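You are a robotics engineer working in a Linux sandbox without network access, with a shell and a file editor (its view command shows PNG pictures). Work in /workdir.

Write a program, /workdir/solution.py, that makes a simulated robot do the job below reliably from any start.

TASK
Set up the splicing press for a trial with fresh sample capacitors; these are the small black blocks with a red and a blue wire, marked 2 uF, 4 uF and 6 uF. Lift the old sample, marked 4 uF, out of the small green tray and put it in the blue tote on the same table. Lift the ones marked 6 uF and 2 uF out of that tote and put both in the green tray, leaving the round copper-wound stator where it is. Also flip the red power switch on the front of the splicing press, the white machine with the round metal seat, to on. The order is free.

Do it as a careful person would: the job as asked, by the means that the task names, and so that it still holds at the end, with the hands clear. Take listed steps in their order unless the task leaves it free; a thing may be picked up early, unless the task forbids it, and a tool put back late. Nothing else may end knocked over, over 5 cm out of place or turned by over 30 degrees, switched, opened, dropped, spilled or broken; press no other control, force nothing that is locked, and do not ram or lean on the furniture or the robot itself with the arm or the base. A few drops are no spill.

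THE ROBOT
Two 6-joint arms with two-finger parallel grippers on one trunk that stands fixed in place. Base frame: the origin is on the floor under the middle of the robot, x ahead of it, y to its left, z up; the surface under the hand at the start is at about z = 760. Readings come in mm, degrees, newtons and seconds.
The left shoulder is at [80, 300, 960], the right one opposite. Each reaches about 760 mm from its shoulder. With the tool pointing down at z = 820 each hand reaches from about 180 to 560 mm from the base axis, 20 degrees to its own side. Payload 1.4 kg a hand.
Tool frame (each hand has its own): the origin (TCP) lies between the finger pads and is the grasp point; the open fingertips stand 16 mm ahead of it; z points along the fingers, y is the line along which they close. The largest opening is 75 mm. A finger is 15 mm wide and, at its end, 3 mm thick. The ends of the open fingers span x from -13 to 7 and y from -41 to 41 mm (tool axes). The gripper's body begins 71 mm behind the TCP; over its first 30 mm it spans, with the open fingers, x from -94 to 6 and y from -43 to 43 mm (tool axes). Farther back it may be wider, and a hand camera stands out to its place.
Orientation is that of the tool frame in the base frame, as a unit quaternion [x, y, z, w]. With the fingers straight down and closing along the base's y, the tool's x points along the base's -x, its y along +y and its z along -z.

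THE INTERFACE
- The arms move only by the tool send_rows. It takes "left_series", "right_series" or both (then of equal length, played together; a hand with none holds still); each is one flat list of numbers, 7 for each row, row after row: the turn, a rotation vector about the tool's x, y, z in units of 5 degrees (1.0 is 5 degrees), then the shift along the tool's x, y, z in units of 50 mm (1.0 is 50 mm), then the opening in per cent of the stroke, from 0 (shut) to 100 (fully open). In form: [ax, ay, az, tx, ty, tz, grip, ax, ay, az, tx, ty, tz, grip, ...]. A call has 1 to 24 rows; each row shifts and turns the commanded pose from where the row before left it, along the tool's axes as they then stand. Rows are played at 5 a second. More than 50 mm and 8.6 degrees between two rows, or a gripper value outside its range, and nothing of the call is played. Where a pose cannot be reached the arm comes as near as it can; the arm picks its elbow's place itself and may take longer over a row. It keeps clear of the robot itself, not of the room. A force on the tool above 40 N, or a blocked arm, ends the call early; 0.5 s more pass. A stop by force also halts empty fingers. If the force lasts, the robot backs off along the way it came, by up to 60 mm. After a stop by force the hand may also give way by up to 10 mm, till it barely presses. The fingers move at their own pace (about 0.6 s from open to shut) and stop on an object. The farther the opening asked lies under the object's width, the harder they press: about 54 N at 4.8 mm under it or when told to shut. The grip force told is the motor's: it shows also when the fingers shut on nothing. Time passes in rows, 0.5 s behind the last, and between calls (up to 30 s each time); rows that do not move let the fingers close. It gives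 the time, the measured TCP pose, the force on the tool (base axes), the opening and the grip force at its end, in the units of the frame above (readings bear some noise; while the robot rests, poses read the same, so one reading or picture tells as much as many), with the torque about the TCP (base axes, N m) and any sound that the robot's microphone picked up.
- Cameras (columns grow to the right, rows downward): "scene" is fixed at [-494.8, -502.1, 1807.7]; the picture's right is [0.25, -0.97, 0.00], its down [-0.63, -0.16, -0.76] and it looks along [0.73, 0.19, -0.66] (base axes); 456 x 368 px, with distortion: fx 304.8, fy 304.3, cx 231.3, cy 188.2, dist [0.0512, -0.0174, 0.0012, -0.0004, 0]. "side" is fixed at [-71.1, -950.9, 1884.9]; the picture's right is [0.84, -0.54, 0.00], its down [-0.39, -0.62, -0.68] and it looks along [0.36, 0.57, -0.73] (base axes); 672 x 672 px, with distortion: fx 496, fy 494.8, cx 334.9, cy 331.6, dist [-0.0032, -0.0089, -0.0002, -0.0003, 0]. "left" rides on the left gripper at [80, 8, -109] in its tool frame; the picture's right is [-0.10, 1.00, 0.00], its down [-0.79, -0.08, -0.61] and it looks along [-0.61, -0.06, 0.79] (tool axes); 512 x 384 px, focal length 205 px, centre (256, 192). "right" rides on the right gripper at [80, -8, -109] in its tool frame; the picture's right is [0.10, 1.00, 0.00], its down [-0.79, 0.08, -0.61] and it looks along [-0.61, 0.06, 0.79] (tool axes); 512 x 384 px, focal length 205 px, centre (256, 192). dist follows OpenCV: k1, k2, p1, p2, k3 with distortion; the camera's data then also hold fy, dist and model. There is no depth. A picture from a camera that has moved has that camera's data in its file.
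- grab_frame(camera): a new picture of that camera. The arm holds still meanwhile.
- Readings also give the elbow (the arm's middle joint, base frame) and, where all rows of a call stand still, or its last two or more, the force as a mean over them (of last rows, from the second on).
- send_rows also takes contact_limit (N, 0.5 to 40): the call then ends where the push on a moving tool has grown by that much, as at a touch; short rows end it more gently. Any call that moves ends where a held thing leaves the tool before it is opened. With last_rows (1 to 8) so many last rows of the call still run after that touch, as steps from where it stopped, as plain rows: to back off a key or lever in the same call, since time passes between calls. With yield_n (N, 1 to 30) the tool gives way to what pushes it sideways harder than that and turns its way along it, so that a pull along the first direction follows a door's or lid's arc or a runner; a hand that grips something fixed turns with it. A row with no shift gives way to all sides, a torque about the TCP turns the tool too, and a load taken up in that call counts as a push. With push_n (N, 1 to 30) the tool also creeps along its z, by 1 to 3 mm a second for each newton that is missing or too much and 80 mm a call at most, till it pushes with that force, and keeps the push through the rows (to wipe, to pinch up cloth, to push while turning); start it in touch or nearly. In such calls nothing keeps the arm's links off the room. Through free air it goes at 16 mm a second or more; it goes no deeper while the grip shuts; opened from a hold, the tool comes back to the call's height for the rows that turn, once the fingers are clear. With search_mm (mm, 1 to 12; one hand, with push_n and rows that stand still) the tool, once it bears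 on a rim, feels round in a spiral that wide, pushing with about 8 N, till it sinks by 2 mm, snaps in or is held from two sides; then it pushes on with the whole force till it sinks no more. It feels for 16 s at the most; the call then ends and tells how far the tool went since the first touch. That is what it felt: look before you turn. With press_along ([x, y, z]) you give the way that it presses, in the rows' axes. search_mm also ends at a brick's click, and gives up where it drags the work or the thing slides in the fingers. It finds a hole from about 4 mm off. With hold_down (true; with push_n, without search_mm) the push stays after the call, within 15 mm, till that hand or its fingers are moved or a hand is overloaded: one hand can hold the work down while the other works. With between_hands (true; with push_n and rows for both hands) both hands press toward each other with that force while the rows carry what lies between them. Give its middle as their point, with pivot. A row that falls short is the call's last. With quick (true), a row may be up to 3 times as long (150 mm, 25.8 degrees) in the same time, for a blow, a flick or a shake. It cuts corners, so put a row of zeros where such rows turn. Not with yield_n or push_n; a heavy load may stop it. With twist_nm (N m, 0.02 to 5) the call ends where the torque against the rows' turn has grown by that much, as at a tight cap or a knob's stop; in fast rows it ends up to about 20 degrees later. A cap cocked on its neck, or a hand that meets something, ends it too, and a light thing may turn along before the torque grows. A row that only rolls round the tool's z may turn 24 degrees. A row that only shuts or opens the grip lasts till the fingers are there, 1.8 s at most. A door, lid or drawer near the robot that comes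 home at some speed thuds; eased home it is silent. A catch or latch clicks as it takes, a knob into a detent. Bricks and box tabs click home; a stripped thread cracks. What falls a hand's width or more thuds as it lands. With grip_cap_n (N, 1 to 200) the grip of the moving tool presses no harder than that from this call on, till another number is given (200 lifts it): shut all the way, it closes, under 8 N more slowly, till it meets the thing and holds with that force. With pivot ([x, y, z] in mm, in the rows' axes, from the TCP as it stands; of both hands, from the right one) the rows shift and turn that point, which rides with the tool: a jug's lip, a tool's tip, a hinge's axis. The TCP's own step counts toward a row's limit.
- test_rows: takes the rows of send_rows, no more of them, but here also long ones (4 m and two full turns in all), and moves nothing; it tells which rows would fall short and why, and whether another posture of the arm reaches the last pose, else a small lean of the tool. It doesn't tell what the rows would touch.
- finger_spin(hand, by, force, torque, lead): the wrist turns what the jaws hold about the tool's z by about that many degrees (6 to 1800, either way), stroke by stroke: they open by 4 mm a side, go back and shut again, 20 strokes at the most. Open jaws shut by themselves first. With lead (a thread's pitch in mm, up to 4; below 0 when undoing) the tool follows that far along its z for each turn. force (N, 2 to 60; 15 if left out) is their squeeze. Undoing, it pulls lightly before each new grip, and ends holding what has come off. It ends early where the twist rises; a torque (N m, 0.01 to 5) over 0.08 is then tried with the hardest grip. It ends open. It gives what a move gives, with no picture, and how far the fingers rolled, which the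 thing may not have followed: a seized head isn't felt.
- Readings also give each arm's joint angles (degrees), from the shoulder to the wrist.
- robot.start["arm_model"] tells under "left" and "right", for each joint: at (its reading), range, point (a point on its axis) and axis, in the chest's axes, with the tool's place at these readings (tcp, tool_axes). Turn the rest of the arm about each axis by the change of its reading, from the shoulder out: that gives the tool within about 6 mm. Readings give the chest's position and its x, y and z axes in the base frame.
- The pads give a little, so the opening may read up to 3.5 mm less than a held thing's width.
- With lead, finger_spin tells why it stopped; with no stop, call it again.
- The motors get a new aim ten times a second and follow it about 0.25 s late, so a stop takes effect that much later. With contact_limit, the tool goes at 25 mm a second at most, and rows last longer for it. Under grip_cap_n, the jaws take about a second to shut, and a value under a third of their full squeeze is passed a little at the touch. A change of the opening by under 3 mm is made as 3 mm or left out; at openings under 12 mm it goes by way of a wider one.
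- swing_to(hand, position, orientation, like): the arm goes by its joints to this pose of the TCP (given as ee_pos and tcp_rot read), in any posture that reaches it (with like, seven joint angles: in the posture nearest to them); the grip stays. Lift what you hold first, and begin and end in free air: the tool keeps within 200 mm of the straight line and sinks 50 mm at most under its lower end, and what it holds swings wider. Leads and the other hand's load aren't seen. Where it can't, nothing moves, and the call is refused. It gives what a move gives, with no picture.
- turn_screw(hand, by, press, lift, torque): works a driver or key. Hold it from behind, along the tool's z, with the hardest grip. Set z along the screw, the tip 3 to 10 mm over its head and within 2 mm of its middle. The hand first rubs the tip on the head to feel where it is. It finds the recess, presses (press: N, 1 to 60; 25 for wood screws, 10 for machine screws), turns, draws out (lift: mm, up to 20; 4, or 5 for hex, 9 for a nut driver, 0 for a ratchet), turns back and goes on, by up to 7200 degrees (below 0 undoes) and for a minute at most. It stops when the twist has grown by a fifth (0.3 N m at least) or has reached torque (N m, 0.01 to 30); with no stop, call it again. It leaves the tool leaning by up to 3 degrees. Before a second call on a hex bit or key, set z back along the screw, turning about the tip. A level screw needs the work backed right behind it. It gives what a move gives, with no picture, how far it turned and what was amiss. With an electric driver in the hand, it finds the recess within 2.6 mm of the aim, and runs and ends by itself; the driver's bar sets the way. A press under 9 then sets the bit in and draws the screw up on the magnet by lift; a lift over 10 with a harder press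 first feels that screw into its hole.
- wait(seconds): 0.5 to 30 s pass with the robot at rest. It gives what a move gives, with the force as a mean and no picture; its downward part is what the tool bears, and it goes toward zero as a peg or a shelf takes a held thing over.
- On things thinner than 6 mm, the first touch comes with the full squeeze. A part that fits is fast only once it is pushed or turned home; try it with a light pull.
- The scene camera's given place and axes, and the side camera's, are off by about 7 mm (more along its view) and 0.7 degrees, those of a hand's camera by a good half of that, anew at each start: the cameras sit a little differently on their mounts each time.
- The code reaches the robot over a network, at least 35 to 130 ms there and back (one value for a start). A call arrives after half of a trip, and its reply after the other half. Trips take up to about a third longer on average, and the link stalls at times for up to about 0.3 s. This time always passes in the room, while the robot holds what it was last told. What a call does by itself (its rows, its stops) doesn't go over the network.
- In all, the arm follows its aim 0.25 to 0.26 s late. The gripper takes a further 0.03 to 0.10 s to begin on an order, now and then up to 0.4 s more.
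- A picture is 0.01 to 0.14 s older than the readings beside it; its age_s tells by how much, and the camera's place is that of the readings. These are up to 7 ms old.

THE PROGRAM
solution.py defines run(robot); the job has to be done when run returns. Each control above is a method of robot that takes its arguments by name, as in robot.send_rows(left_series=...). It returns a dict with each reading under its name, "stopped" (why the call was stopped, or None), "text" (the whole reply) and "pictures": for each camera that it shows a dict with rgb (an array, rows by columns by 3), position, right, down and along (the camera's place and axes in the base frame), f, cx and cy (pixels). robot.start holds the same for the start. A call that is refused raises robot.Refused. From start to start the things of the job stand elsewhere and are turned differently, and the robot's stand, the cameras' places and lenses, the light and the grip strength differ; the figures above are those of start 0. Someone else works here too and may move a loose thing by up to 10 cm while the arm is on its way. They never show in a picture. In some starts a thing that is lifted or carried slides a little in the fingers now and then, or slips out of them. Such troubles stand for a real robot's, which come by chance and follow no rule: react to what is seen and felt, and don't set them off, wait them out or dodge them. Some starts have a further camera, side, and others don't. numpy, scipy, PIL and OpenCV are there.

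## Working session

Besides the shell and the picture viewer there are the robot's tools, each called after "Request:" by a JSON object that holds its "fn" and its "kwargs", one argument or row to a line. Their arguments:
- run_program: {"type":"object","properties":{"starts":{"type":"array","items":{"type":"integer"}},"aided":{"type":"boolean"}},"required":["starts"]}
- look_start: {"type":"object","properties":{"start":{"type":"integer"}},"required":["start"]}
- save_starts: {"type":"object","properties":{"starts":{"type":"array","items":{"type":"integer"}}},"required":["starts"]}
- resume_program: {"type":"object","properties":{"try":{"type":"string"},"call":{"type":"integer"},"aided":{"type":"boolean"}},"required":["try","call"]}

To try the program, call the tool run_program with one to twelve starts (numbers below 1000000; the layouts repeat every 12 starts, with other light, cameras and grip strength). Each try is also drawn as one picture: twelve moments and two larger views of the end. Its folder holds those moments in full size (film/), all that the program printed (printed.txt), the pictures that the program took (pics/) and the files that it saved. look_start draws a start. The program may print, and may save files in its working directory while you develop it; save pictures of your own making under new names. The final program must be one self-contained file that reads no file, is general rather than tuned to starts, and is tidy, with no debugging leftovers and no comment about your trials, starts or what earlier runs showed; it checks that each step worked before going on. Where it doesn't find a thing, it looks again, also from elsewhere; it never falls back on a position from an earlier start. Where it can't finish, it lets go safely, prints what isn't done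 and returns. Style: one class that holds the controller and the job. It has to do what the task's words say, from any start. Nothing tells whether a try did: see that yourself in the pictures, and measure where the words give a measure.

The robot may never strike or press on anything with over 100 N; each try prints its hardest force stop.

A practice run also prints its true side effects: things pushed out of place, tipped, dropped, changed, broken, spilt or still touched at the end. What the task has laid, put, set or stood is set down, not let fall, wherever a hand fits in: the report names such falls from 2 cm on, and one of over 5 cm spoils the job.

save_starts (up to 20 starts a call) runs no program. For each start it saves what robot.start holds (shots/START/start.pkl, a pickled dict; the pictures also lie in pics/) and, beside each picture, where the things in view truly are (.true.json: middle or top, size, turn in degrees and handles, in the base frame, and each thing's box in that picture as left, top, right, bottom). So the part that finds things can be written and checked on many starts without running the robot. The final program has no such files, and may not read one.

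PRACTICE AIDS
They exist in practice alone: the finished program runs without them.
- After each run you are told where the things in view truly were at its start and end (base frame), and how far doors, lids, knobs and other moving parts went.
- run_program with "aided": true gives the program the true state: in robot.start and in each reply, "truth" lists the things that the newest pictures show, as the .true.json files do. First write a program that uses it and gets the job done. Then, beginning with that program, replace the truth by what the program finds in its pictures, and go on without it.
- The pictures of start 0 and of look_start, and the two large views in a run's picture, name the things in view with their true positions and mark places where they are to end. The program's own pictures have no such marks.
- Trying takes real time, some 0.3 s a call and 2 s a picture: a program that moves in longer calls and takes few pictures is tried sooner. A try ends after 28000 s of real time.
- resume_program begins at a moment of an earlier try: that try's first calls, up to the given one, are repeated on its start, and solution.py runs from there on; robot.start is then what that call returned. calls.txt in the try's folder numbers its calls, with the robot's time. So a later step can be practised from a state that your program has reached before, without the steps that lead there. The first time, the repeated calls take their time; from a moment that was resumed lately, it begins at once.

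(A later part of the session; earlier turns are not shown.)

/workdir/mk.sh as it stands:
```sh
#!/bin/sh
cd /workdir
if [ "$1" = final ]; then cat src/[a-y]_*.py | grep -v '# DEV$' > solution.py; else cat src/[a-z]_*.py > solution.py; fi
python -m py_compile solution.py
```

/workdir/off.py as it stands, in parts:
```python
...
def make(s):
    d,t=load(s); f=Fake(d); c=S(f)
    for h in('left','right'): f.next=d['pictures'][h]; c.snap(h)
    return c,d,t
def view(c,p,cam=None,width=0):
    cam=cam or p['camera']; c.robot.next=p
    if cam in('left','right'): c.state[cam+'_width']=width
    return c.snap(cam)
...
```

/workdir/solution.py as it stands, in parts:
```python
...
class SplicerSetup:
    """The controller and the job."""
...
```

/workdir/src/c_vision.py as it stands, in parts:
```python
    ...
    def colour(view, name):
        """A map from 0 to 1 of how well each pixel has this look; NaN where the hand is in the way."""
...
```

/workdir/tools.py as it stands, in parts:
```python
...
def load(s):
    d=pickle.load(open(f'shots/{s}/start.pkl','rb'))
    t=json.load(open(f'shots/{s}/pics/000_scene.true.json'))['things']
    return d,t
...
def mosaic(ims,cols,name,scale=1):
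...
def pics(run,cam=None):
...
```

```bash
cd /workdir; head -150 runs/006_start0/log.txt | cut -c1-170; tail -1 runs/006_start0/log.txt
```

```text
  4.0 switch left 3.0 0.0 10.0 90.0
  7.6 view 4 left [ 604.4  -3.7 1206.8] {'press': [161, 166]} False [ 4. -97.5 -35.3] #1
  8.8 view 6 left [ 638.4 -26.3 1215.1] {'press': [130, 134]} False [ -6.4 -57.3 -27.3] #2
 10.6   settle [ 0.9 -3.6 -6.2] 0.8 [-10.4  5.5 -3.4]
 11.4   settle [ 0.4 -0.4 -1.7] 0.7 [-6.6 4.5 -1.9]
 11.4 view 9 left [ 672.9 -59.7 1208.8] {'press': [131, 136]} False [ -4.7 -13.9 -30.8] #3
 13.1   settle [-2.3 0.6 17.5] 3.2 [-10.4  6.3 -6.4]
      call 11 ['heard: click']
 13.9   settle [-0.9 -0.9 -0. ] 3.3 [-9.2 6.1 -4.2]
 13.9 view 12 left [ 674.4 -60.2 1239.2] {'press': [106, 106]} True [ -5.7 -12.5 -0.3] #4
 15.7 switch left 8.0 0.0 20.0 90.0
 16.8 view 15 left [ 614.8  -9.5 1202.5] {'press': [136, 144]} True [ 0.2 -92.4 -32.8] #5
 30.4 view 25 right [ 314.1 -350.7 1050.5] {'tote': [40, 41], 'tray': [32, 36]} #6
 30.4      part [ 327.6 -609.6 776.6] yaw 27 up 1.0 m0.72 a0.85 s1.00 q2.16 MW None None
 30.4      part [ 443.2 -368.9 776.7] yaw 131 up 1.0 m0.82 a0.90 s1.00 q2.33 MW None None
 30.4 view 25 right [ 270.5 -458.9 1052.2] {'tote': [53, 54], 'tray': [37, 42]} #7
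 30.4      part [ 450. -375.9 776.6] yaw 129 up 1.0 m0.80 a0.85 s1.00 q2.25 MW None None
 30.4      part [ 196.6 -703.  776.6] yaw 25 up 1.0 m0.74 a0.85 s1.00 q2.18 MW None None
 30.4      part [ 329. -614.6 776.6] yaw 28 up 1.0 m0.75 a0.81 s1.00 q2.19 MW None None
 30.4 view 25 right [ 170.4 -531.4 1051.7] {'tote': [75, 82], 'tray': [13, 13]} #8
 30.4      part [ 438.3 -367.3 776.5] yaw 132 up 1.0 m0.77 a0.89 s0.79 q2.00 MW 4 tote
 30.4      part [ 322.8 -610.1 776.8] yaw 34 up 1.0 m0.75 a0.85 s1.00 q2.21 MW None None
 30.4      part [ 192.5 -700.1 776.7] yaw 28 up 1.0 m0.80 a0.90 s1.00 q2.28 MW None None
 30.4 grasp 48.9 [180.  0.  7. 14.  9. 30.  0.]
 36.0 view 27 right [ 472. -348.6 928.6] {'tote': [19, 21], 'tray': [45, 58]} #9
 36.0      part [ 438.7 -365.5 776.9] yaw 136 up 1.0 m0.76 a0.77 s1.00 q2.37 MW 4 tote
 36.0 grasp 37.0 [180. -10.  0. 14.  9. 30.  0.]
 39.3   settle [-2.8 0.6 -5.6] 0.8 [-0.6 -0.8 2.7]
 40.1   settle [0.4 0. 1.1] 0.7 [-0.2 -0.3 1.8]
 40.1 view 30 right [ 463.3 -334.1 826.5] {'tote': [0, 0], 'tray': [49, 74]} #10
 40.1      part [ 465.1 -330.7 813.9] yaw 42 up 0.0 m0.65 a0.74 s0.81 q1.91 W 4 tote
 40.1 grasp 30.1 [180. -10.  0. 14.  9. 30.  0.]
 41.4   settle [1.8 0.2 0.5] 0.5 [-3.5 0.  0.2]
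 50.7 view 39 right [ 317. -354.6 1056.6] {'tote': [41, 41], 'tray': [30, 37]} #11
 50.7      part [ 327. -604.9 776.6] yaw 27 up 1.0 m0.70 a0.83 s0.98 q2.11 MW None tray
 50.7      part [ 438.9 -363.8 776.7] yaw 132 up 1.0 m0.84 a0.92 s1.00 q2.36 MW 4 tote
 50.7 view 39 right [ 266.3 -462.1 1057.2] {'tote': [57, 57], 'tray': [38, 40]} #12
 50.7      part [ 437.9 -364.4 776.6] yaw 132 up 1.0 m0.77 a0.85 s1.00 q2.23 MW 4 tote
 50.7      part [ 195.3 -699.3 776.6] yaw 27 up 1.0 m0.75 a0.92 s1.00 q2.22 MW None tray
 50.7      part [ 325.3 -608.3 776.7] yaw 30 up 1.0 m0.75 a0.90 s1.00 q2.23 MW None tray
 50.7 view 39 right [ 170.8 -538.2 1057.9] {'tote': [79, 87], 'tray': [8, 8]} #13
 50.7      part [ 434.8 -362.1 777.1] yaw 122 up 1.0 m0.67 a0.83 s0.40 q0.98  4 tote
 50.7      part [ 323.9 -607.5 776.7] yaw 35 up 1.0 m0.73 a0.79 s1.00 q2.16 MW None tray
 50.7      part [ 194.3 -698.8 776.7] yaw 28 up 1.0 m0.78 a0.88 s1.00 q2.25 MW None tray
 50.7 grasp 45.7 [180. -10. -7. 14.  0. 30.  0.]
 56.5 view 41 right [ 459.1 -341.7 929.2] {'tote': [26, 27], 'tray': [45, 60]} #14
 56.5      part [ 437.2 -363.7 777. ] yaw 136 up 1.0 m0.76 a0.79 s1.00 q2.39 MW 4 tote
 56.5 grasp 32.4 [180. -10. -7. 14.  0. 30.  0.]
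 59.4   settle [-2.1 0.5 -6.4] 1.0 [-1.7 0.  2.3]
 60.2   settle [ 0.1 -0.3 0.2] 1.0 [-0.1 -0.5 1.2]
 60.2 view 44 right [ 454.7 -340.4 829.6] {'tote': [0, 0], 'tray': [50, 76]} #15
 60.2      part [ 436.8 -364.3 776.7] yaw 136 up 1.0 m0.65 a0.60 s1.00 q2.27 MW 4 tote
 60.2 grasp 33.0 [180. -10.  0. 14.  9. 30.  0.]
 62.0   settle [-0. -0.2 3.1] 0.7 [ 6.3 -1.8 -0.8]
 63.5   settle [-3. -0.3 -5.9] 0.8 [ 2.3 -0.7 2.4]
 64.3   settle [ 0.2 -0.7 -0.2] 0.6 [-0.7 -0.5 1.5]
 66.0 gripped 37.4 53.6
 68.8 place 15.2 [-28. -53.3] 270 0 0
 72.5 view 51 right [ 249.8 -641.5 920.5] {'tote': [43, 43], 'tray': [0, 0]} #16
 72.5      part [ 194.7 -701.1 776.4] yaw 28 up 1.0 m0.64 a0.81 s1.00 q2.26 MW 2 tray
 72.5      part [ 324.1 -607.6 776.4] yaw 32 up 1.0 m0.68 a0.83 s0.96 q2.26 MW 6 tray
 72.5 place 4.7 [-28. -53.3] 270 0 0
 74.9   settle [-0.4 0.7 -4.3] 0.3 [ 2.8 -3.9 1.1]
 74.9 view 53 right [ 251.1 -645.5 831.4] {'tote': [25, 25], 'tray': [0, 0]} #17
 74.9      part [ 194.5 -701.5 776. ] yaw 29 up 1.0 m0.70 a0.77 s1.00 q2.36 MW 2 tray
 74.9      part [ 325.2 -610.1 776.1] yaw 30 up 1.0 m0.67 a0.78 s0.75 q2.08 MW 6 tray
 74.9 place 6.4 [-28. -53.3] 270 0 0
 76.0   settle [ 0.2 -0.3 -2.4] 0.0 [ 1.3 -2.3 1.1]
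 77.6   settle [-0.8 0.9 -4.6] 0.5 [ 1.5 -1.9 1.2]
 78.4   settle [ 0.2 1.4 -1.2] 0.6 [ 0.6 -3.1 2.1]
 82.2 view 59 right [ 250.1 -642.6 919.6] {'tote': [45, 45], 'tray': [0, 0]} #18
 82.2      part [ 277.2 -681.4 776.5] yaw -145 up 1.0 m0.74 a0.92 s1.00 q2.43 MW 4 tote
 82.2      part [ 194.4 -700.9 776.4] yaw 29 up 1.0 m0.67 a0.75 s1.00 q2.26 MW 2 tray
 82.2      part [ 324.6 -607.9 776.3] yaw 32 up 1.0 m0.70 a0.85 s1.00 q2.33 MW 6 tray
 82.2 grasp 34.4 [ 0. -30.  7.  0. -9. 30.  0.]
 92.6 view 61 right [ 325. -617.3 926.8] {'tote': [47, 47], 'tray': [0, 0]} #19
 92.6      part [ 279. -680.2 776.5] yaw -144 up 1.0 m0.67 a0.60 s1.00 q2.22 MW 4 tote
 92.6      part [ 325.8 -608.1 776.3] yaw 31 up 1.0 m0.67 a0.71 s1.00 q2.28 MW 6 tray
 92.6      part [ 195.5 -700.1 776. ] yaw 28 up 1.0 m0.66 a0.77 s1.00 q2.25 MW 2 tray
 92.6 grasp 23.5 [ 0. -30.  7.  0. -9. 30.  0.]
 95.0   settle [-0.3 1.7 -6.2] 0.5 [ 0.1 -0.5 1.9]
 95.8   settle [0.7 0.3 0.3] 0.5 [-0.2 -1.9 1.7]
 95.8 view 64 right [ 328.6 -618.1 828.8] {'tote': [30, 30], 'tray': [0, 0]} #20
 95.8      part [ 325.8 -610.  775.5] yaw 32 up 1.0 m0.71 a0.77 s1.00 q2.42 MW 6 tray
 95.8      part [ 277.4 -684.1 774.4] yaw -147 up 1.0 m0.71 a0.92 s1.00 q2.48 MW 4 tote
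 95.8      part [ 191.9 -705.  774.9] yaw 31 up 1.0 m0.62 a0.65 s0.81 q2.02 MW 2 tray
 95.8 grasp 22.3 [ 0. -30.  7.  0. -9. 30.  0.]
 97.1   settle [ 2.5 -2.2 0.4] 0.4 [-3.3 4.4 -0.1]
 98.7   settle [-0.8 2.2 -5.8] 0.6 [-0.7 1.  1.8]
 99.5   settle [ 0.4 -0.2 0.2] 0.6 [0.2 0.1 2.3]
100.5 gripped 37.9 54.2
      call 69 ['stopped in row 6 (right hand): the held thing left the tool; the commanded pose is now the measured one']
110.1 view 77 right [ 171.3 -537.5 1056.5] {'tote': [78, 86], 'tray': [9, 9]} #21
110.1      part [ 313.2 -596.6 776.8] yaw 56 up 1.0 m0.76 a0.79 s1.00 q2.19 MW None None
110.1      part [ 278.9 -681.8 776.7] yaw -145 up 1.0 m0.83 a0.90 s1.00 q2.33 MW 4 tote
110.1      part [ 195.1 -698.6 776.7] yaw 27 up 1.0 m0.79 a0.90 s1.00 q2.27 MW 2 tray
110.1 view 77 right [ 264.4 -462.1 1059.6] {'tote': [58, 58], 'tray': [38, 39]} #22
110.1      part [ 277.1 -683.2 776.7] yaw -149 up 1.0 m0.80 a0.90 s1.00 q2.29 MW 4 tote
110.1      part [ 196.8 -699.6 776.6] yaw 26 up 1.0 m0.74 a0.81 s1.00 q2.15 MW 2 tray
110.1      part [ 314.4 -596.4 776.7] yaw 53 up 1.0 m0.70 a0.83 s1.00 q2.16 MW None None
110.1 view 77 right [ 314. -355. 1059.4] {'tote': [41, 41], 'tray': [33, 37]} #23
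110.1      part [ 277.9 -680.8 776.3] yaw -148 up 1.0 m0.72 a0.84 s0.90 q2.04 MW 4 tote
110.1      part [ 315.8 -594.5 776.6] yaw 51 up 1.0 m0.72 a0.79 s0.81 q1.95 MW None None
110.1 grasp 38.7 [ 0. -30. -7.  0. -9. 30.  0.]
124.2 view 79 right [ 201.7 -708.7 933.7] {'tote': [48, 48], 'tray': [0, 0]} #24
124.2      part [ 312. -596.7 776.6] yaw 56 up 1.0 m0.66 a0.67 s0.56 q1.27  None tray
124.2      part [ 274.9 -678.1 776.7] yaw -143 up 1.0 m0.76 a0.65 s0.71 q2.04 MW 4 tote
124.2      part [ 192.8 -700.6 776.4] yaw 32 up 1.0 m0.67 a0.73 s1.00 q2.28 MW 2 tray
124.2 grasp 26.8 [ 0. -30. -7.  0. -9. 30.  0.]
127.0   settle [-1.7 1.8 -6.1] 0.9 [1. 0.6 1.8]
127.8   settle [-0.3 -0.1 0.3] 0.8 [ 0.9 -0.2 1.8]
127.8 view 82 right [ 196.7 -709.2 828.9] {'tote': [31, 31], 'tray': [0, 0]} #25
127.8      part [ 279.6 -681.4 774.5] yaw -142 up 1.0 m0.68 a0.81 s1.00 q2.39 MW 4 tote
127.8      part [ 316.4 -599.4 775.5] yaw 58 up 1.0 m0.57 a0.88 s0.50 q1.27  None tray
127.8 grasp 57.9 [ 0.  0.  0. -14.  0. 30.  0.]
145.6 view 85 right [ 328.8 -607.1 931.3] {'tote': [46, 46], 'tray': [6, 6]} #26
145.6      part [ 275.2 -682.  776.4] yaw -148 up 1.0 m0.61 a0.81 s1.00 q2.22 MW 4 tote
145.6      part [ 312.9 -597.8 776.7] yaw 58 up 1.0 m0.68 a0.81 s1.00 q2.31 MW 6 tray
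145.6      part [ 255. -711.8 776.7] yaw 28 up 1.0 m0.65 a0.83 s1.00 q2.24 MW 2 tray
145.6 grasp 60.9 [ 0.  0.  7. -14. -9. 20.  0.]
150.7   settle [-1.7 1.1 -5.6] 0.8 [-1.7 2.  1.6]
150.7 view 87 right [ 323.4 -605.8 833.7] {'tote': [23, 23], 'tray': [0, 0]} #27
150.7      part [ 273.7 -683.6 776.4] yaw -150 up 1.0 m0.52 a0.50 s1.00 q2.07 MW 4 tote
150.7      part [ 314.6 -600.6 775.8] yaw 58 up 1.0 m0.73 a0.75 s1.00 q2.41 MW 6 tray
150.7      part [ 253.9 -713.4 776.1] yaw 28 up 1.0 m0.59 a0.67 s1.00 q2.18 MW 2 tray
150.7 grasp 47.8 [ 0.  0.  0. -14. -9. 30.  0.]
156.4   settle [ 2. -0. -3.5] 0.6 [-3.5 2.7 -0.6]
157.2   settle [ 0.1 -1. -0.1] 0.5 [-7.  5.3 0.4]
158.8   settle [-1.4 3.5 -6. ] 0.9 [ 0.2 -0.9 2.5]
159.6   settle [-0.1 -0.5 1.1] 0.7 [ 1.1 -3.3 0.4]
161.3 gripped 37.2 53.2
164.1 place 97.8 [45. 0.] 90 6 0
169.0 view 96 right [ 414.7 -310.  922.3] {'tote': [0, 0], 'tray': [56, 64]} #28
169.0 place 87.4 [45. -0.] 90 6 0
172.5   settle [-0.1 -0.3 -3.2] 0.7 [-0.9 -1.4 1.8]
172.5 view 98 right [ 414.7 -313.6 832.2] {'tote': [0, 2], 'tray': [68, 82]} #29
172.5 place 86.6 [45. 0.] 90 6 0
175.0   settle [3.8 1.1 0.5] 0.6 [-6.2 -0.6 0.3]
175.8   settle [-1.2 0.7 -0.9] 0.4 [-4.5 -0.7 -1.3]
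177.4   settle [-1.1 -0. -4.1] 0.6 [-0.7 0.4 3.1]
178.2   settle [0.4 0.3 0.8] 0.5 [0.6 0.3 1.9]
181.6 view 105 right [ 413.5 -312.5 920.9] {'tote': [2, 2], 'tray': [47, 65]} #30
181.6      part [ 414.9 -312.2 776.8] yaw 134 up 1.0 m0.75 a0.90 s1.00 q2.43 MW 6 tray
181.6 grasp 113.5 [ 0. -30. 21.  0. -9. 30.  0.]
187.2 view 107 right [ 253.8 -722.7 931.4] {'tote': [51, 51], 'tray': [0, 0]} #31
187.2      part [ 253. -715.2 776.3] yaw 33 up 1.0 m0.66 a0.69 s1.00 q2.25 MW 2 tray
187.2 grasp 97.2 [ 0. -30. 21.  0. -9. 30.  0.]
190.6   settle [ 0.3 1.7 -6.8] 0.6 [-0.1 0.8 2.6]
191.4   settle [ 0.5 -0.3 -0.3] 0.6 [ 0.5 -0.1 2.8]
191.4 view 110 right [ 255.5 -724.5 832.5] {'tote': [33, 35], 'tray': [0, 0]} #32
cpu 64 calls 247
```

```bash
cd /workdir; cat > ov.py <<'E'
import sys
from tools import *
ims=[]
for a in sys.argv[1:]:
    if '_' in a: run=a
    else: ims.append(np.array(Image.open(f'runs/{run}/ov{int(a):02d}.jpg')))
mosaic(ims,min(3,len(ims)),'v/a.png')
E
python ov.py 006_start0 9 10 15 25 29 30; grep -n -B1 -A3 "view" runs/006_start2/log.txt | grep -E "view" | cut -c1-120 | sed -n '6,60p'; cat runs/006_start0/printed.txt | head -3
```

```text
14: 31.8 view 26 right [ 167.9 -526. 1050.3] {'tote': [57, 60], 'tray': [34, 35]} #6
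18: 31.8 view 26 right [ 264.3 -455.9 1055.6] {'tote': [65, 70], 'tray': [46, 48]} #7
22: 31.8 view 26 right [ 300.4 -352.9 1057.6] {'tote': [38, 40], 'tray': [38, 38]} #8
27: 37.3 view 28 right [ 499.8 -402.3 921.3] {'tote': [24, 35], 'tray': [54, 58]} #9
30: 39.3 view 30 right [ 545.3 -417.8 921.1] {'tote': [32, 35], 'tray': [47, 53]} #10
35: 43.1 view 33 right [ 530.7 -427.2 823.1] {'tote': [27, 35], 'tray': [71, 75]} #11
39: 54.2 view 42 right [ 319. -355.8 1058.2] {'tote': [37, 37], 'tray': [40, 40]} #12
43: 54.2 view 42 right [ 269.6 -461.7 1059.2] {'tote': [49, 49], 'tray': [48, 48]} #13
47: 54.2 view 42 right [ 171.9 -538.6 1058.4] {'tote': [52, 57], 'tray': [32, 34]} #14
52: 59.2 view 44 right [ 476.4 -408.6 929. ] {'tote': [33, 44], 'tray': [41, 59]} #15
55: 61.2 view 46 right [ 534.9 -421.4 928.5] {'tote': [30, 36], 'tray': [46, 53]} #16
60: 65.2 view 49 right [ 537. -419.5 820.9] {'tote': [24, 30], 'tray': [56, 69]} #17
65: 77.6 view 59 right [ 318.4 -355.8 1059.2] {'tote': [35, 36], 'tray': [40, 40]} #18
69: 77.6 view 59 right [ 268. -461.2 1059. ] {'tote': [49, 49], 'tray': [47, 48]} #19
73: 77.6 view 59 right [ 173.3 -540. 1058.9] {'tote': [53, 56], 'tray': [32, 32]} #20
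78: 87.7 view 61 right [ 298.8 -565.  934.8] {'tote': [46, 53], 'tray': [11, 11]} #21
82: 92.3 view 63 right [ 263.1 -519.5 928.5] {'tote': [41, 47], 'tray': [16, 20]} #22
88: 97.5 view 65 right [ 300.2 -561.6 834.3] {'tote': [23, 26], 'tray': [0, 0]} #23
97:113.4 view 73 right [ 464.7 -408.6 929.3] {'tote': [34, 44], 'tray': [35, 45]} #24
102:116.8 view 76 right [ 464.9 -405.  828.6] {'tote': [28, 41], 'tray': [52, 59]} #25
110:126.2 view 84 right [ 466.7 -405.8 921.1] {'tote': [36, 51], 'tray': [42, 54]} #26
114:138.6 view 87 right [ 441. -648.3 933. ] {'tote': [34, 42], 'tray': [12, 12]} #27
117:143.3 view 89 right [ 398.8 -605.5 930.9] {'tote': [38, 48], 'tray': [7, 8]} #28
121:146.5 view 91 right [ 444.1 -651.2 929.4] {'tote': [8, 42], 'tray': [6, 11]} #29
122:154.4 view 98 right [ 176.7 -538.7 1058.8] {'tote': [54, 55], 'tray': [30, 32]} #30
126:154.4 view 98 right [ 266.5 -459.3 1059.5] {'tote': [48, 48], 'tray': [48, 48]} #31
130:154.4 view 98 right [ 316.4 -353.3 1058.8] {'tote': [34, 36], 'tray': [40, 40]} #32
135:164.6 view 100 right [ 398.3 -603.3 930.6] {'tote': [44, 52], 'tray': [11, 12]} #33
138:167.9 view 102 right [ 442. -649.6 934.4] {'tote': [10, 46], 'tray': [3, 9]} #34
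139:175.7 view 109 right [ 176.3 -537.7 1059.3] {'tote': [53, 55], 'tray': [30, 32]} #35
143:175.7 view 109 right [ 267.6 -458.5 1059.1] {'tote': [48, 48], 'tray': [48, 48]} #36
147:175.7 view 109 right [ 316.5 -353. 1059.8] {'tote': [35, 37], 'tray': [40, 40]} #37
152:180.8 view 111 right [ 534.9 -427.9 930.5] {'tote': [0, 0], 'tray': [50, 53]} #38
157:183.9 view 113 right [ 527.5 -430.  820.9] {'tote': [0, 0], 'tray': [76, 95]} #39
169:198.1 view 123 right [ 340.6 -638.1 921.3] {'tote': [57, 58], 'tray': [16, 16]} #40
174:201.2 view 126 right [ 337.2 -636.9 824.9] {'tote': [25, 25], 'tray': [0, 0]} #41
181:210.9 view 134 right [ 339.5 -638.7 921.1] {'tote': [56, 57], 'tray': [16, 16]} #42
186:215.1 view 136 right [ 438.7 -661.7 930. ] {'tote': [35, 40], 'tray': [10, 12]} #43
191:217.4 view 138 right [ 433.1 -654.4 828.2] {'tote': [26, 27], 'tray': [0, 0]} #44
202:234.2 view 148 right [ 483. -436.2 918.2] {'tote': [33, 41], 'tray': [36, 42]} #45
205:236.7 view 150 right [ 537.6 -455.6 834.4] {'tote': [29, 42], 'tray': [72, 85]} #46
213:246.3 view 158 right [ 484.3 -435.5 920.4] {'tote': [35, 42], 'tray': [44, 48]} #47
Looking again: the capacitor does not show from close by.
Looking again: stopped in row 6 (right hand): the held thing left the tool; the commanded pose is now the measured one.
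A capacitor is not as it was; choosing anew.
```

View /workdir/v/a.png

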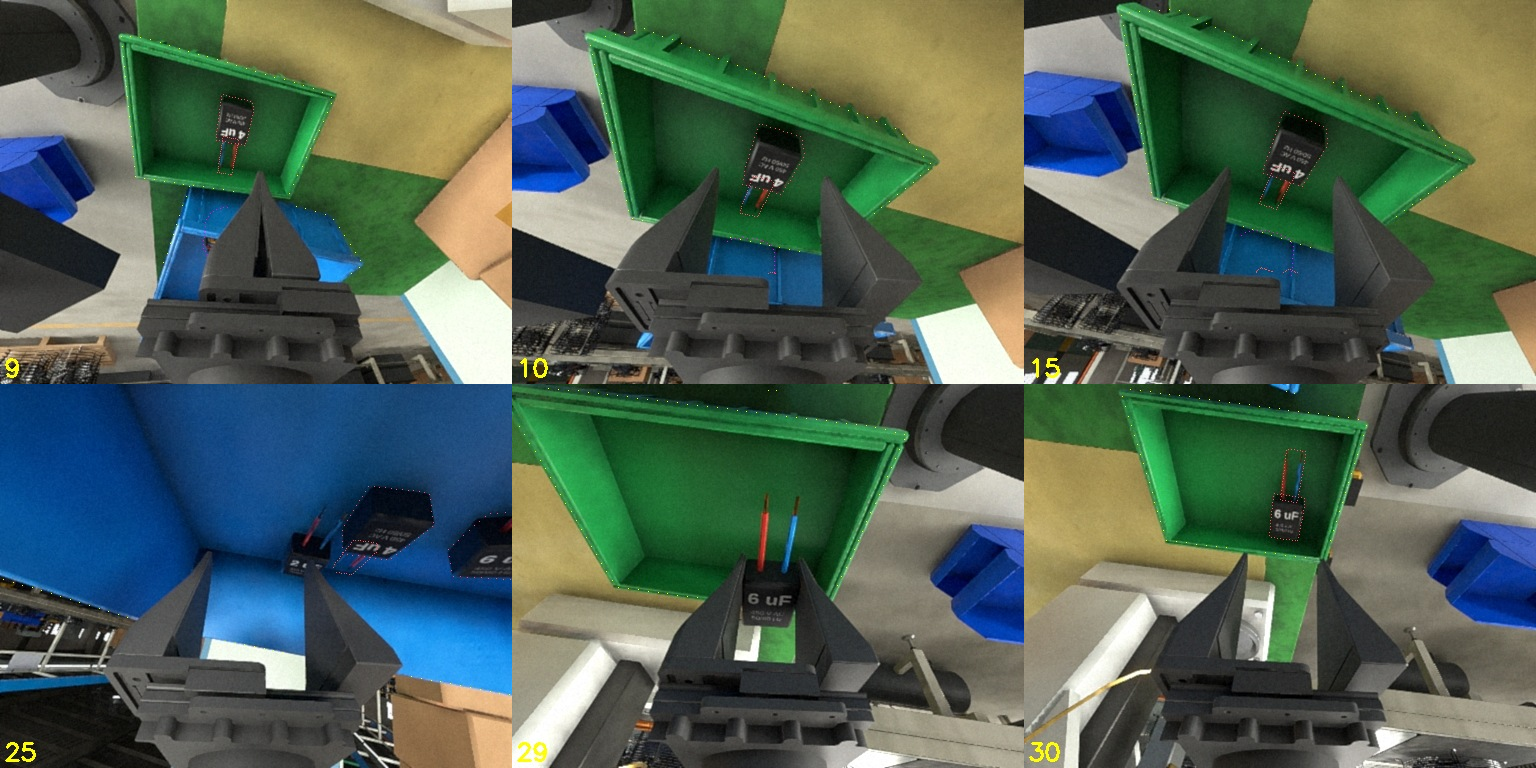

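```bash
cd /workdir; sed -n 112,121p runs/006_start2/log.txt | cut -c1-150; cat > t6.py <<'E'
from off import *
ims=[np.array(Image.open(f'runs/006_start2/ov{a}.jpg')) for a in (11,29,17)]
c,d,t=make(0)
for run in('006_start0',):
    P=pics(run,'right')
    for p in P[-3:]:
        v=view(c,p)
        if v['tool'][1,3]>-400: ims+=[v['rgb'],np.nan_to_num(c.colour(v,'tray'))*255,np.nan_to_num(c.colour(v,'black'))*255]
mosaic(ims,3,'v/a.png')
st,calls=pickle.load(open('runs/006_start2/rec.pkl','rb'))
for i in(85,87,89,98,100): print(calls[i][2].get('right_joint angles'),calls[i][2].get('right_force'),calls[i][2].get('right_ft_torque'))
E
python t6.py; df -h . | tail -1; nproc
```

```text
126.2      part [ 513.3 -445.6 776.4] yaw 136 up 1.0 m0.71 a0.75 s1.00 q2.33 MW 4 tote
126.2 grasp 75.0 [ 0. -20. -7.  0.  0. 30.  0.]
138.6 view 87 right [ 441. -648.3 933. ] {'tote': [34, 42], 'tray': [12, 12]} #27
138.6      part [ 424. -665.7 776.5] yaw 145 up 1.0 m0.77 a0.92 s1.00 q2.47 MW 2 tray
138.6 grasp 64.1 [ 0. -20. -7.  0.  0. 30. 60.]
143.3 view 89 right [ 398.8 -605.5 930.9] {'tote': [38, 48], 'tray': [7, 8]} #28
143.3      part [ 425. -663.7 776.1] yaw 143 up 1.0 m0.74 a0.96 s1.00 q2.46 MW 2 tray
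143.3      part [ 518.2 -438.4 776.1] yaw 135 up 1.0 m0.91 a0.96 s0.56 q2.02 MW 4 tote
143.3 grasp 67.2 [ 0. -20. -7.  0.  0. 30.  0.]
146.5 view 91 right [ 444.1 -651.2 929.4] {'tote': [8, 42], 'tray': [6, 11]} #29
[-44.6, 56.4, 0.0, 29.6, 83.5, 69.5, -96.6] [-7.9, 8.8, -3.7] [-0.21, -0.19, 0.02]
[-44.8, 36.9, 0.0, 65.1, 71.0, 69.3, -101.5] [6.5, -5.8, 3.1] [0.01, 0.05, -0.07]
[-44.7, 57.1, 0.0, 28.2, 83.4, 69.3, -99.7] [-7.7, 8.3, -4.3] [-0.33, -0.35, 0.05]
[-44.9, 39.4, 0.0, 60.2, 77.4, 69.2, -113.9] [-5.9, 7.1, -3.5] [-0.09, 0.0, -0.07]
[-44.8, 56.1, 0.0, 29.3, 83.7, 69.1, -101.2] [-8.7, 9.0, -3.8] [-0.31, -0.33, 0.04]
/dev/vda        252G  1.7G   80G   3% /
2
```

View /workdir/v/a.png

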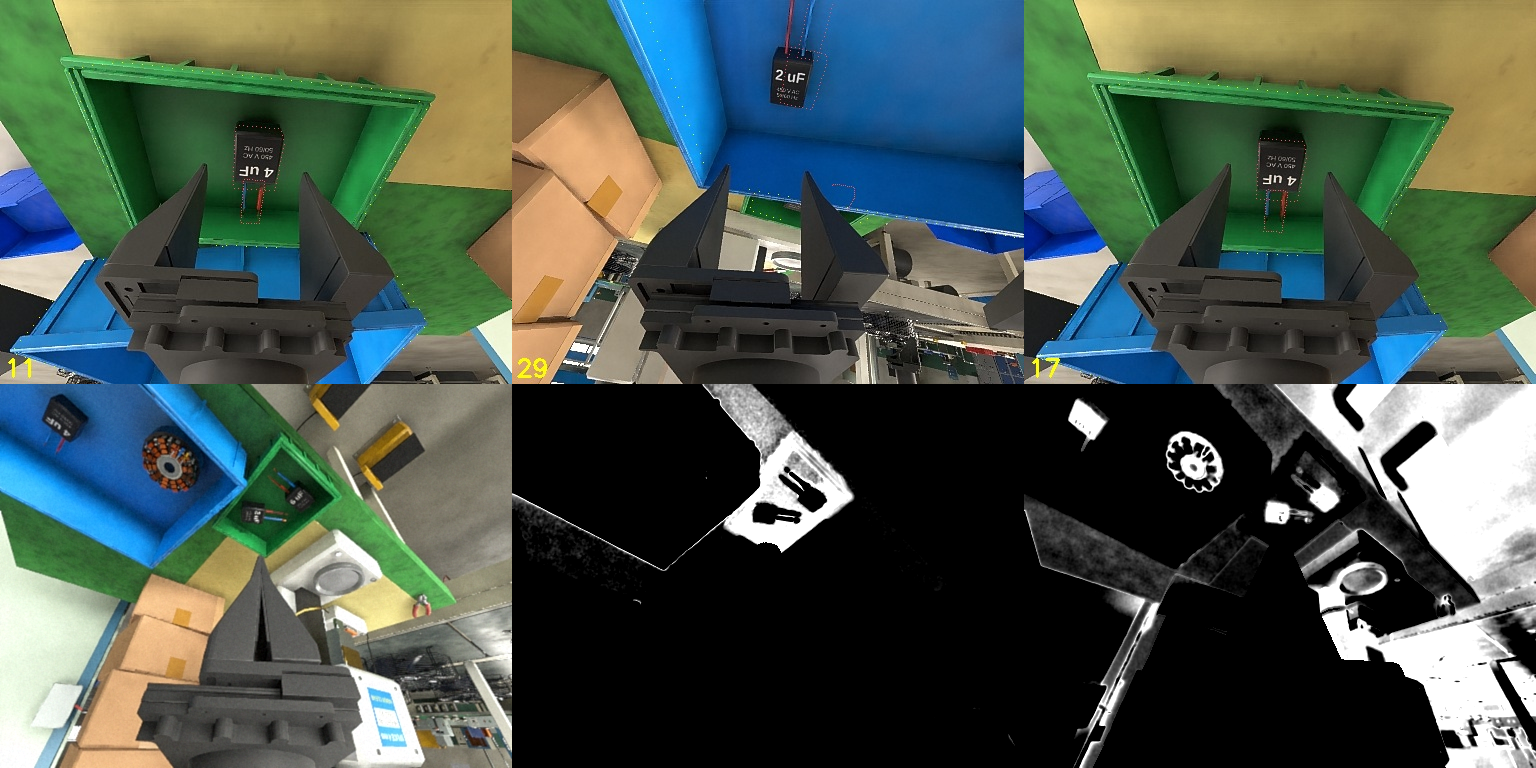

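```bash
cd /workdir; cat > t6.py <<'E'
from off import *
c,d,t=make(0)
def near(run,pos): return min(pics(run,'right'),key=lambda p:np.linalg.norm(view(c,p)['tool'][:3,3]-pos))
L=[near('006_start2',(530,-427,828)),near('006_start0',(463,-334,831)),near('006_start2',(318,-355,1060)),pics('003_start8','right')[7],pics('003_start1','right')[7]]
ims=[[],[],[],[]]
for p in L:
    v=view(c,p); r,g,b=cv2.split(v['image'])
    hue=(b-r)/(g-np.minimum(r,b)+8)
    ims[0].append(v['rgb'][:260,50:450]); ims[1].append(np.nan_to_num(c.colour(v,'tray'))[:260,50:450]*255)
    ims[2].append(np.clip(np.minimum(.55+1.1*hue,6*(g-np.maximum(r,b))/(g+10)-.3),0,1)[:260,50:450]*255)
    ims[3].append(np.nan_to_num(c.colour(v,'black'))[:260,50:450]*255)
mosaic(sum(ims,[]),5,'v/a.png',.9)
E
python t6.py
```

```text
(no output)
```

View /workdir/v/a.png

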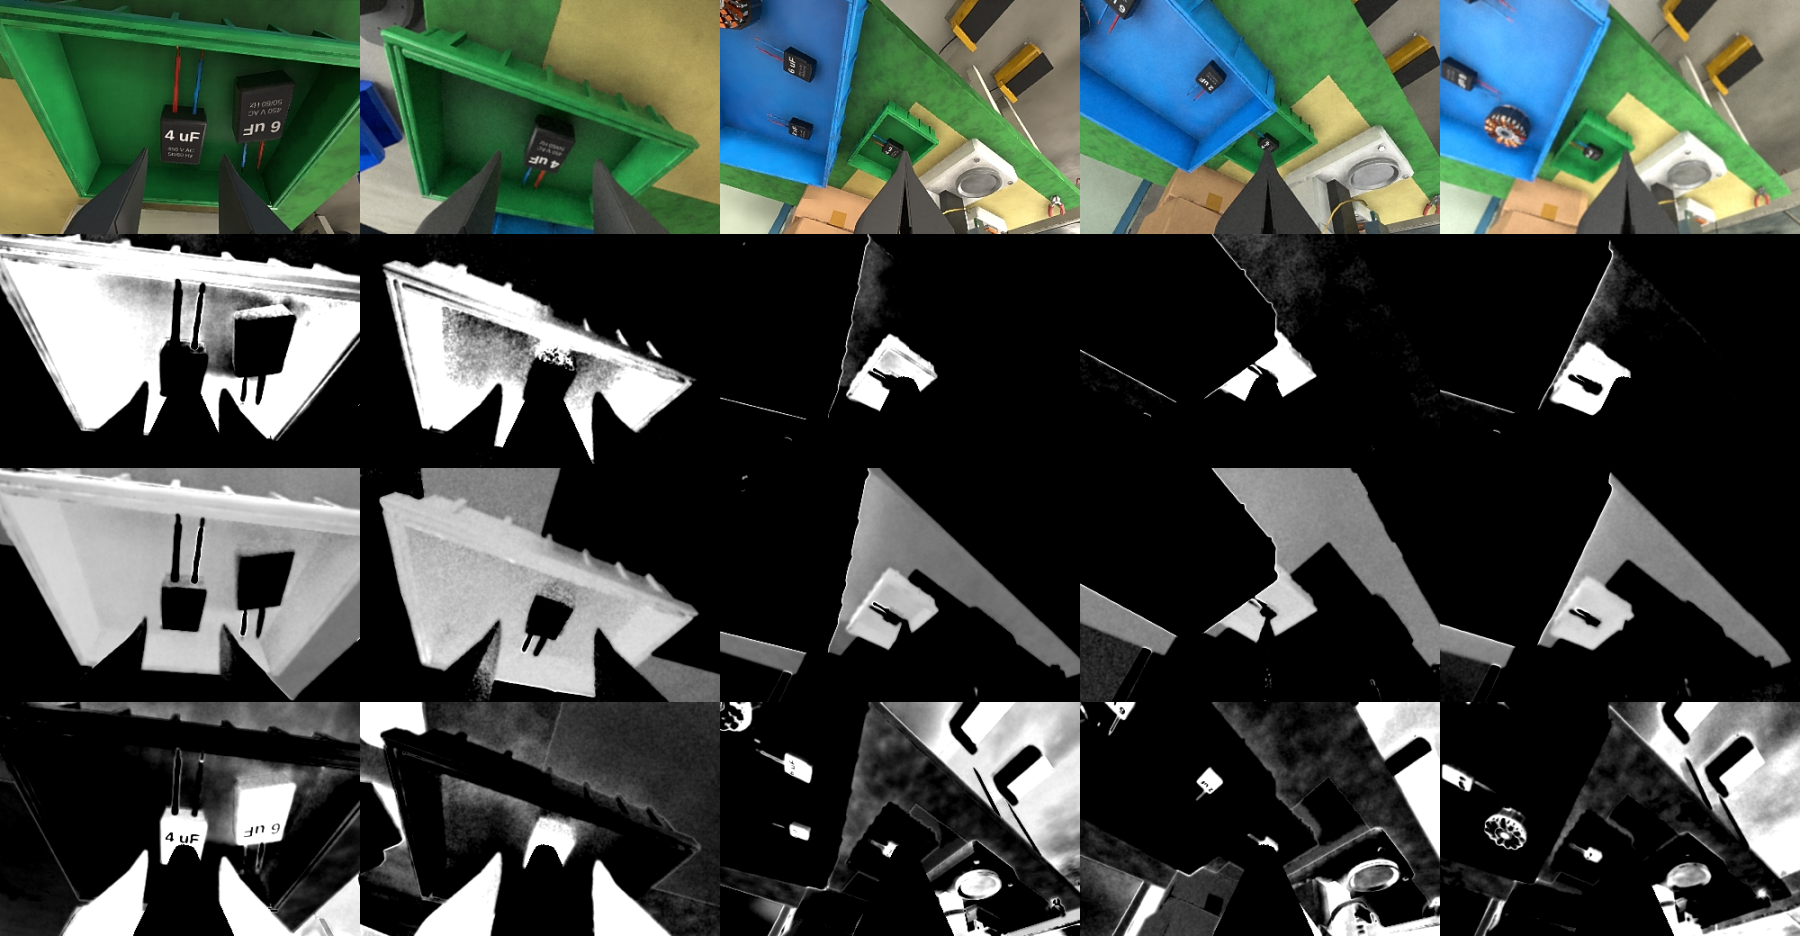

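```bash
cd /workdir; cat >> src/z_dev.py <<'E'
    pickle.dump(_SNAPS, open("snaps.pkl", "wb"))
_SNAPS = []
_snap0 = SplicerSetup.snap
def _snap(self, camera):
    bare = lambda p: p and {k: x for k, x in p.items() if k != "view"}
    st = {k: x for k, x in self.__dict__.items() if k not in ("robot", "state", "parts", "held")}
    st.update(parts=[bare(p) for p in self.parts], held=bare(self.held), state={k: x for k, x in self.state.items() if k != "pictures"})
    _SNAPS.append((self.robot.n + 1, camera, traceback.extract_stack()[-2].name, pickle.dumps(st)))
    return _snap0(self, camera)
SplicerSetup.snap = _snap
E
./mk.sh; cat > replay.py <<'E'
import sys,os,pickle,numpy as np
from PIL import Image
run=sys.argv[1]; src=open('solution.py').read(); os.chdir('runs/'+run)
st,calls=pickle.load(open('rec.pkl','rb'))
class R:
    class Refused(Exception): pass
    start=st; i=0
    def __getattr__(s,name):
        def f(**kw):
            n,k,o=calls[R.i]; R.i+=1; assert n==name
            for c,p in o.get('pictures',{}).items(): p['rgb']=np.array(Image.open(f'pics/{R.i:03d}_{c}.png').convert('RGB'))
            return o
        return f
ns={}; exec(src,ns); ns['run'](R())
E
ls runs/006_start0/pics | sed -n '1,14p' | tr '\n' ' '; ls runs/006_start0/pics | wc -l; (python replay.py 006_start0 | tail -2) & python replay.py 006_start2 | tail -2; wait; ls -la runs/006_start0/*.pkl
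```

```text
000_left.json 000_left.png 000_right.json 000_right.png 000_scene.json 000_scene.png 000_side.json 000_side.png 002_left.json 002_left.png 005_left.json 005_left.png 007_left.json 007_left.png 222
FileNotFoundError: [Errno 2] No such file or directory: 'pics/004_left.png'

FileNotFoundError: [Errno 2] No such file or directory: 'pics/004_left.png'

-rw-r--r-- 1 agent agent 10937 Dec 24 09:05 runs/006_start0/rec.pkl
-rw-r--r-- 1 agent agent 63039 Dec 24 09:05 runs/006_start0/snaps.pkl
```

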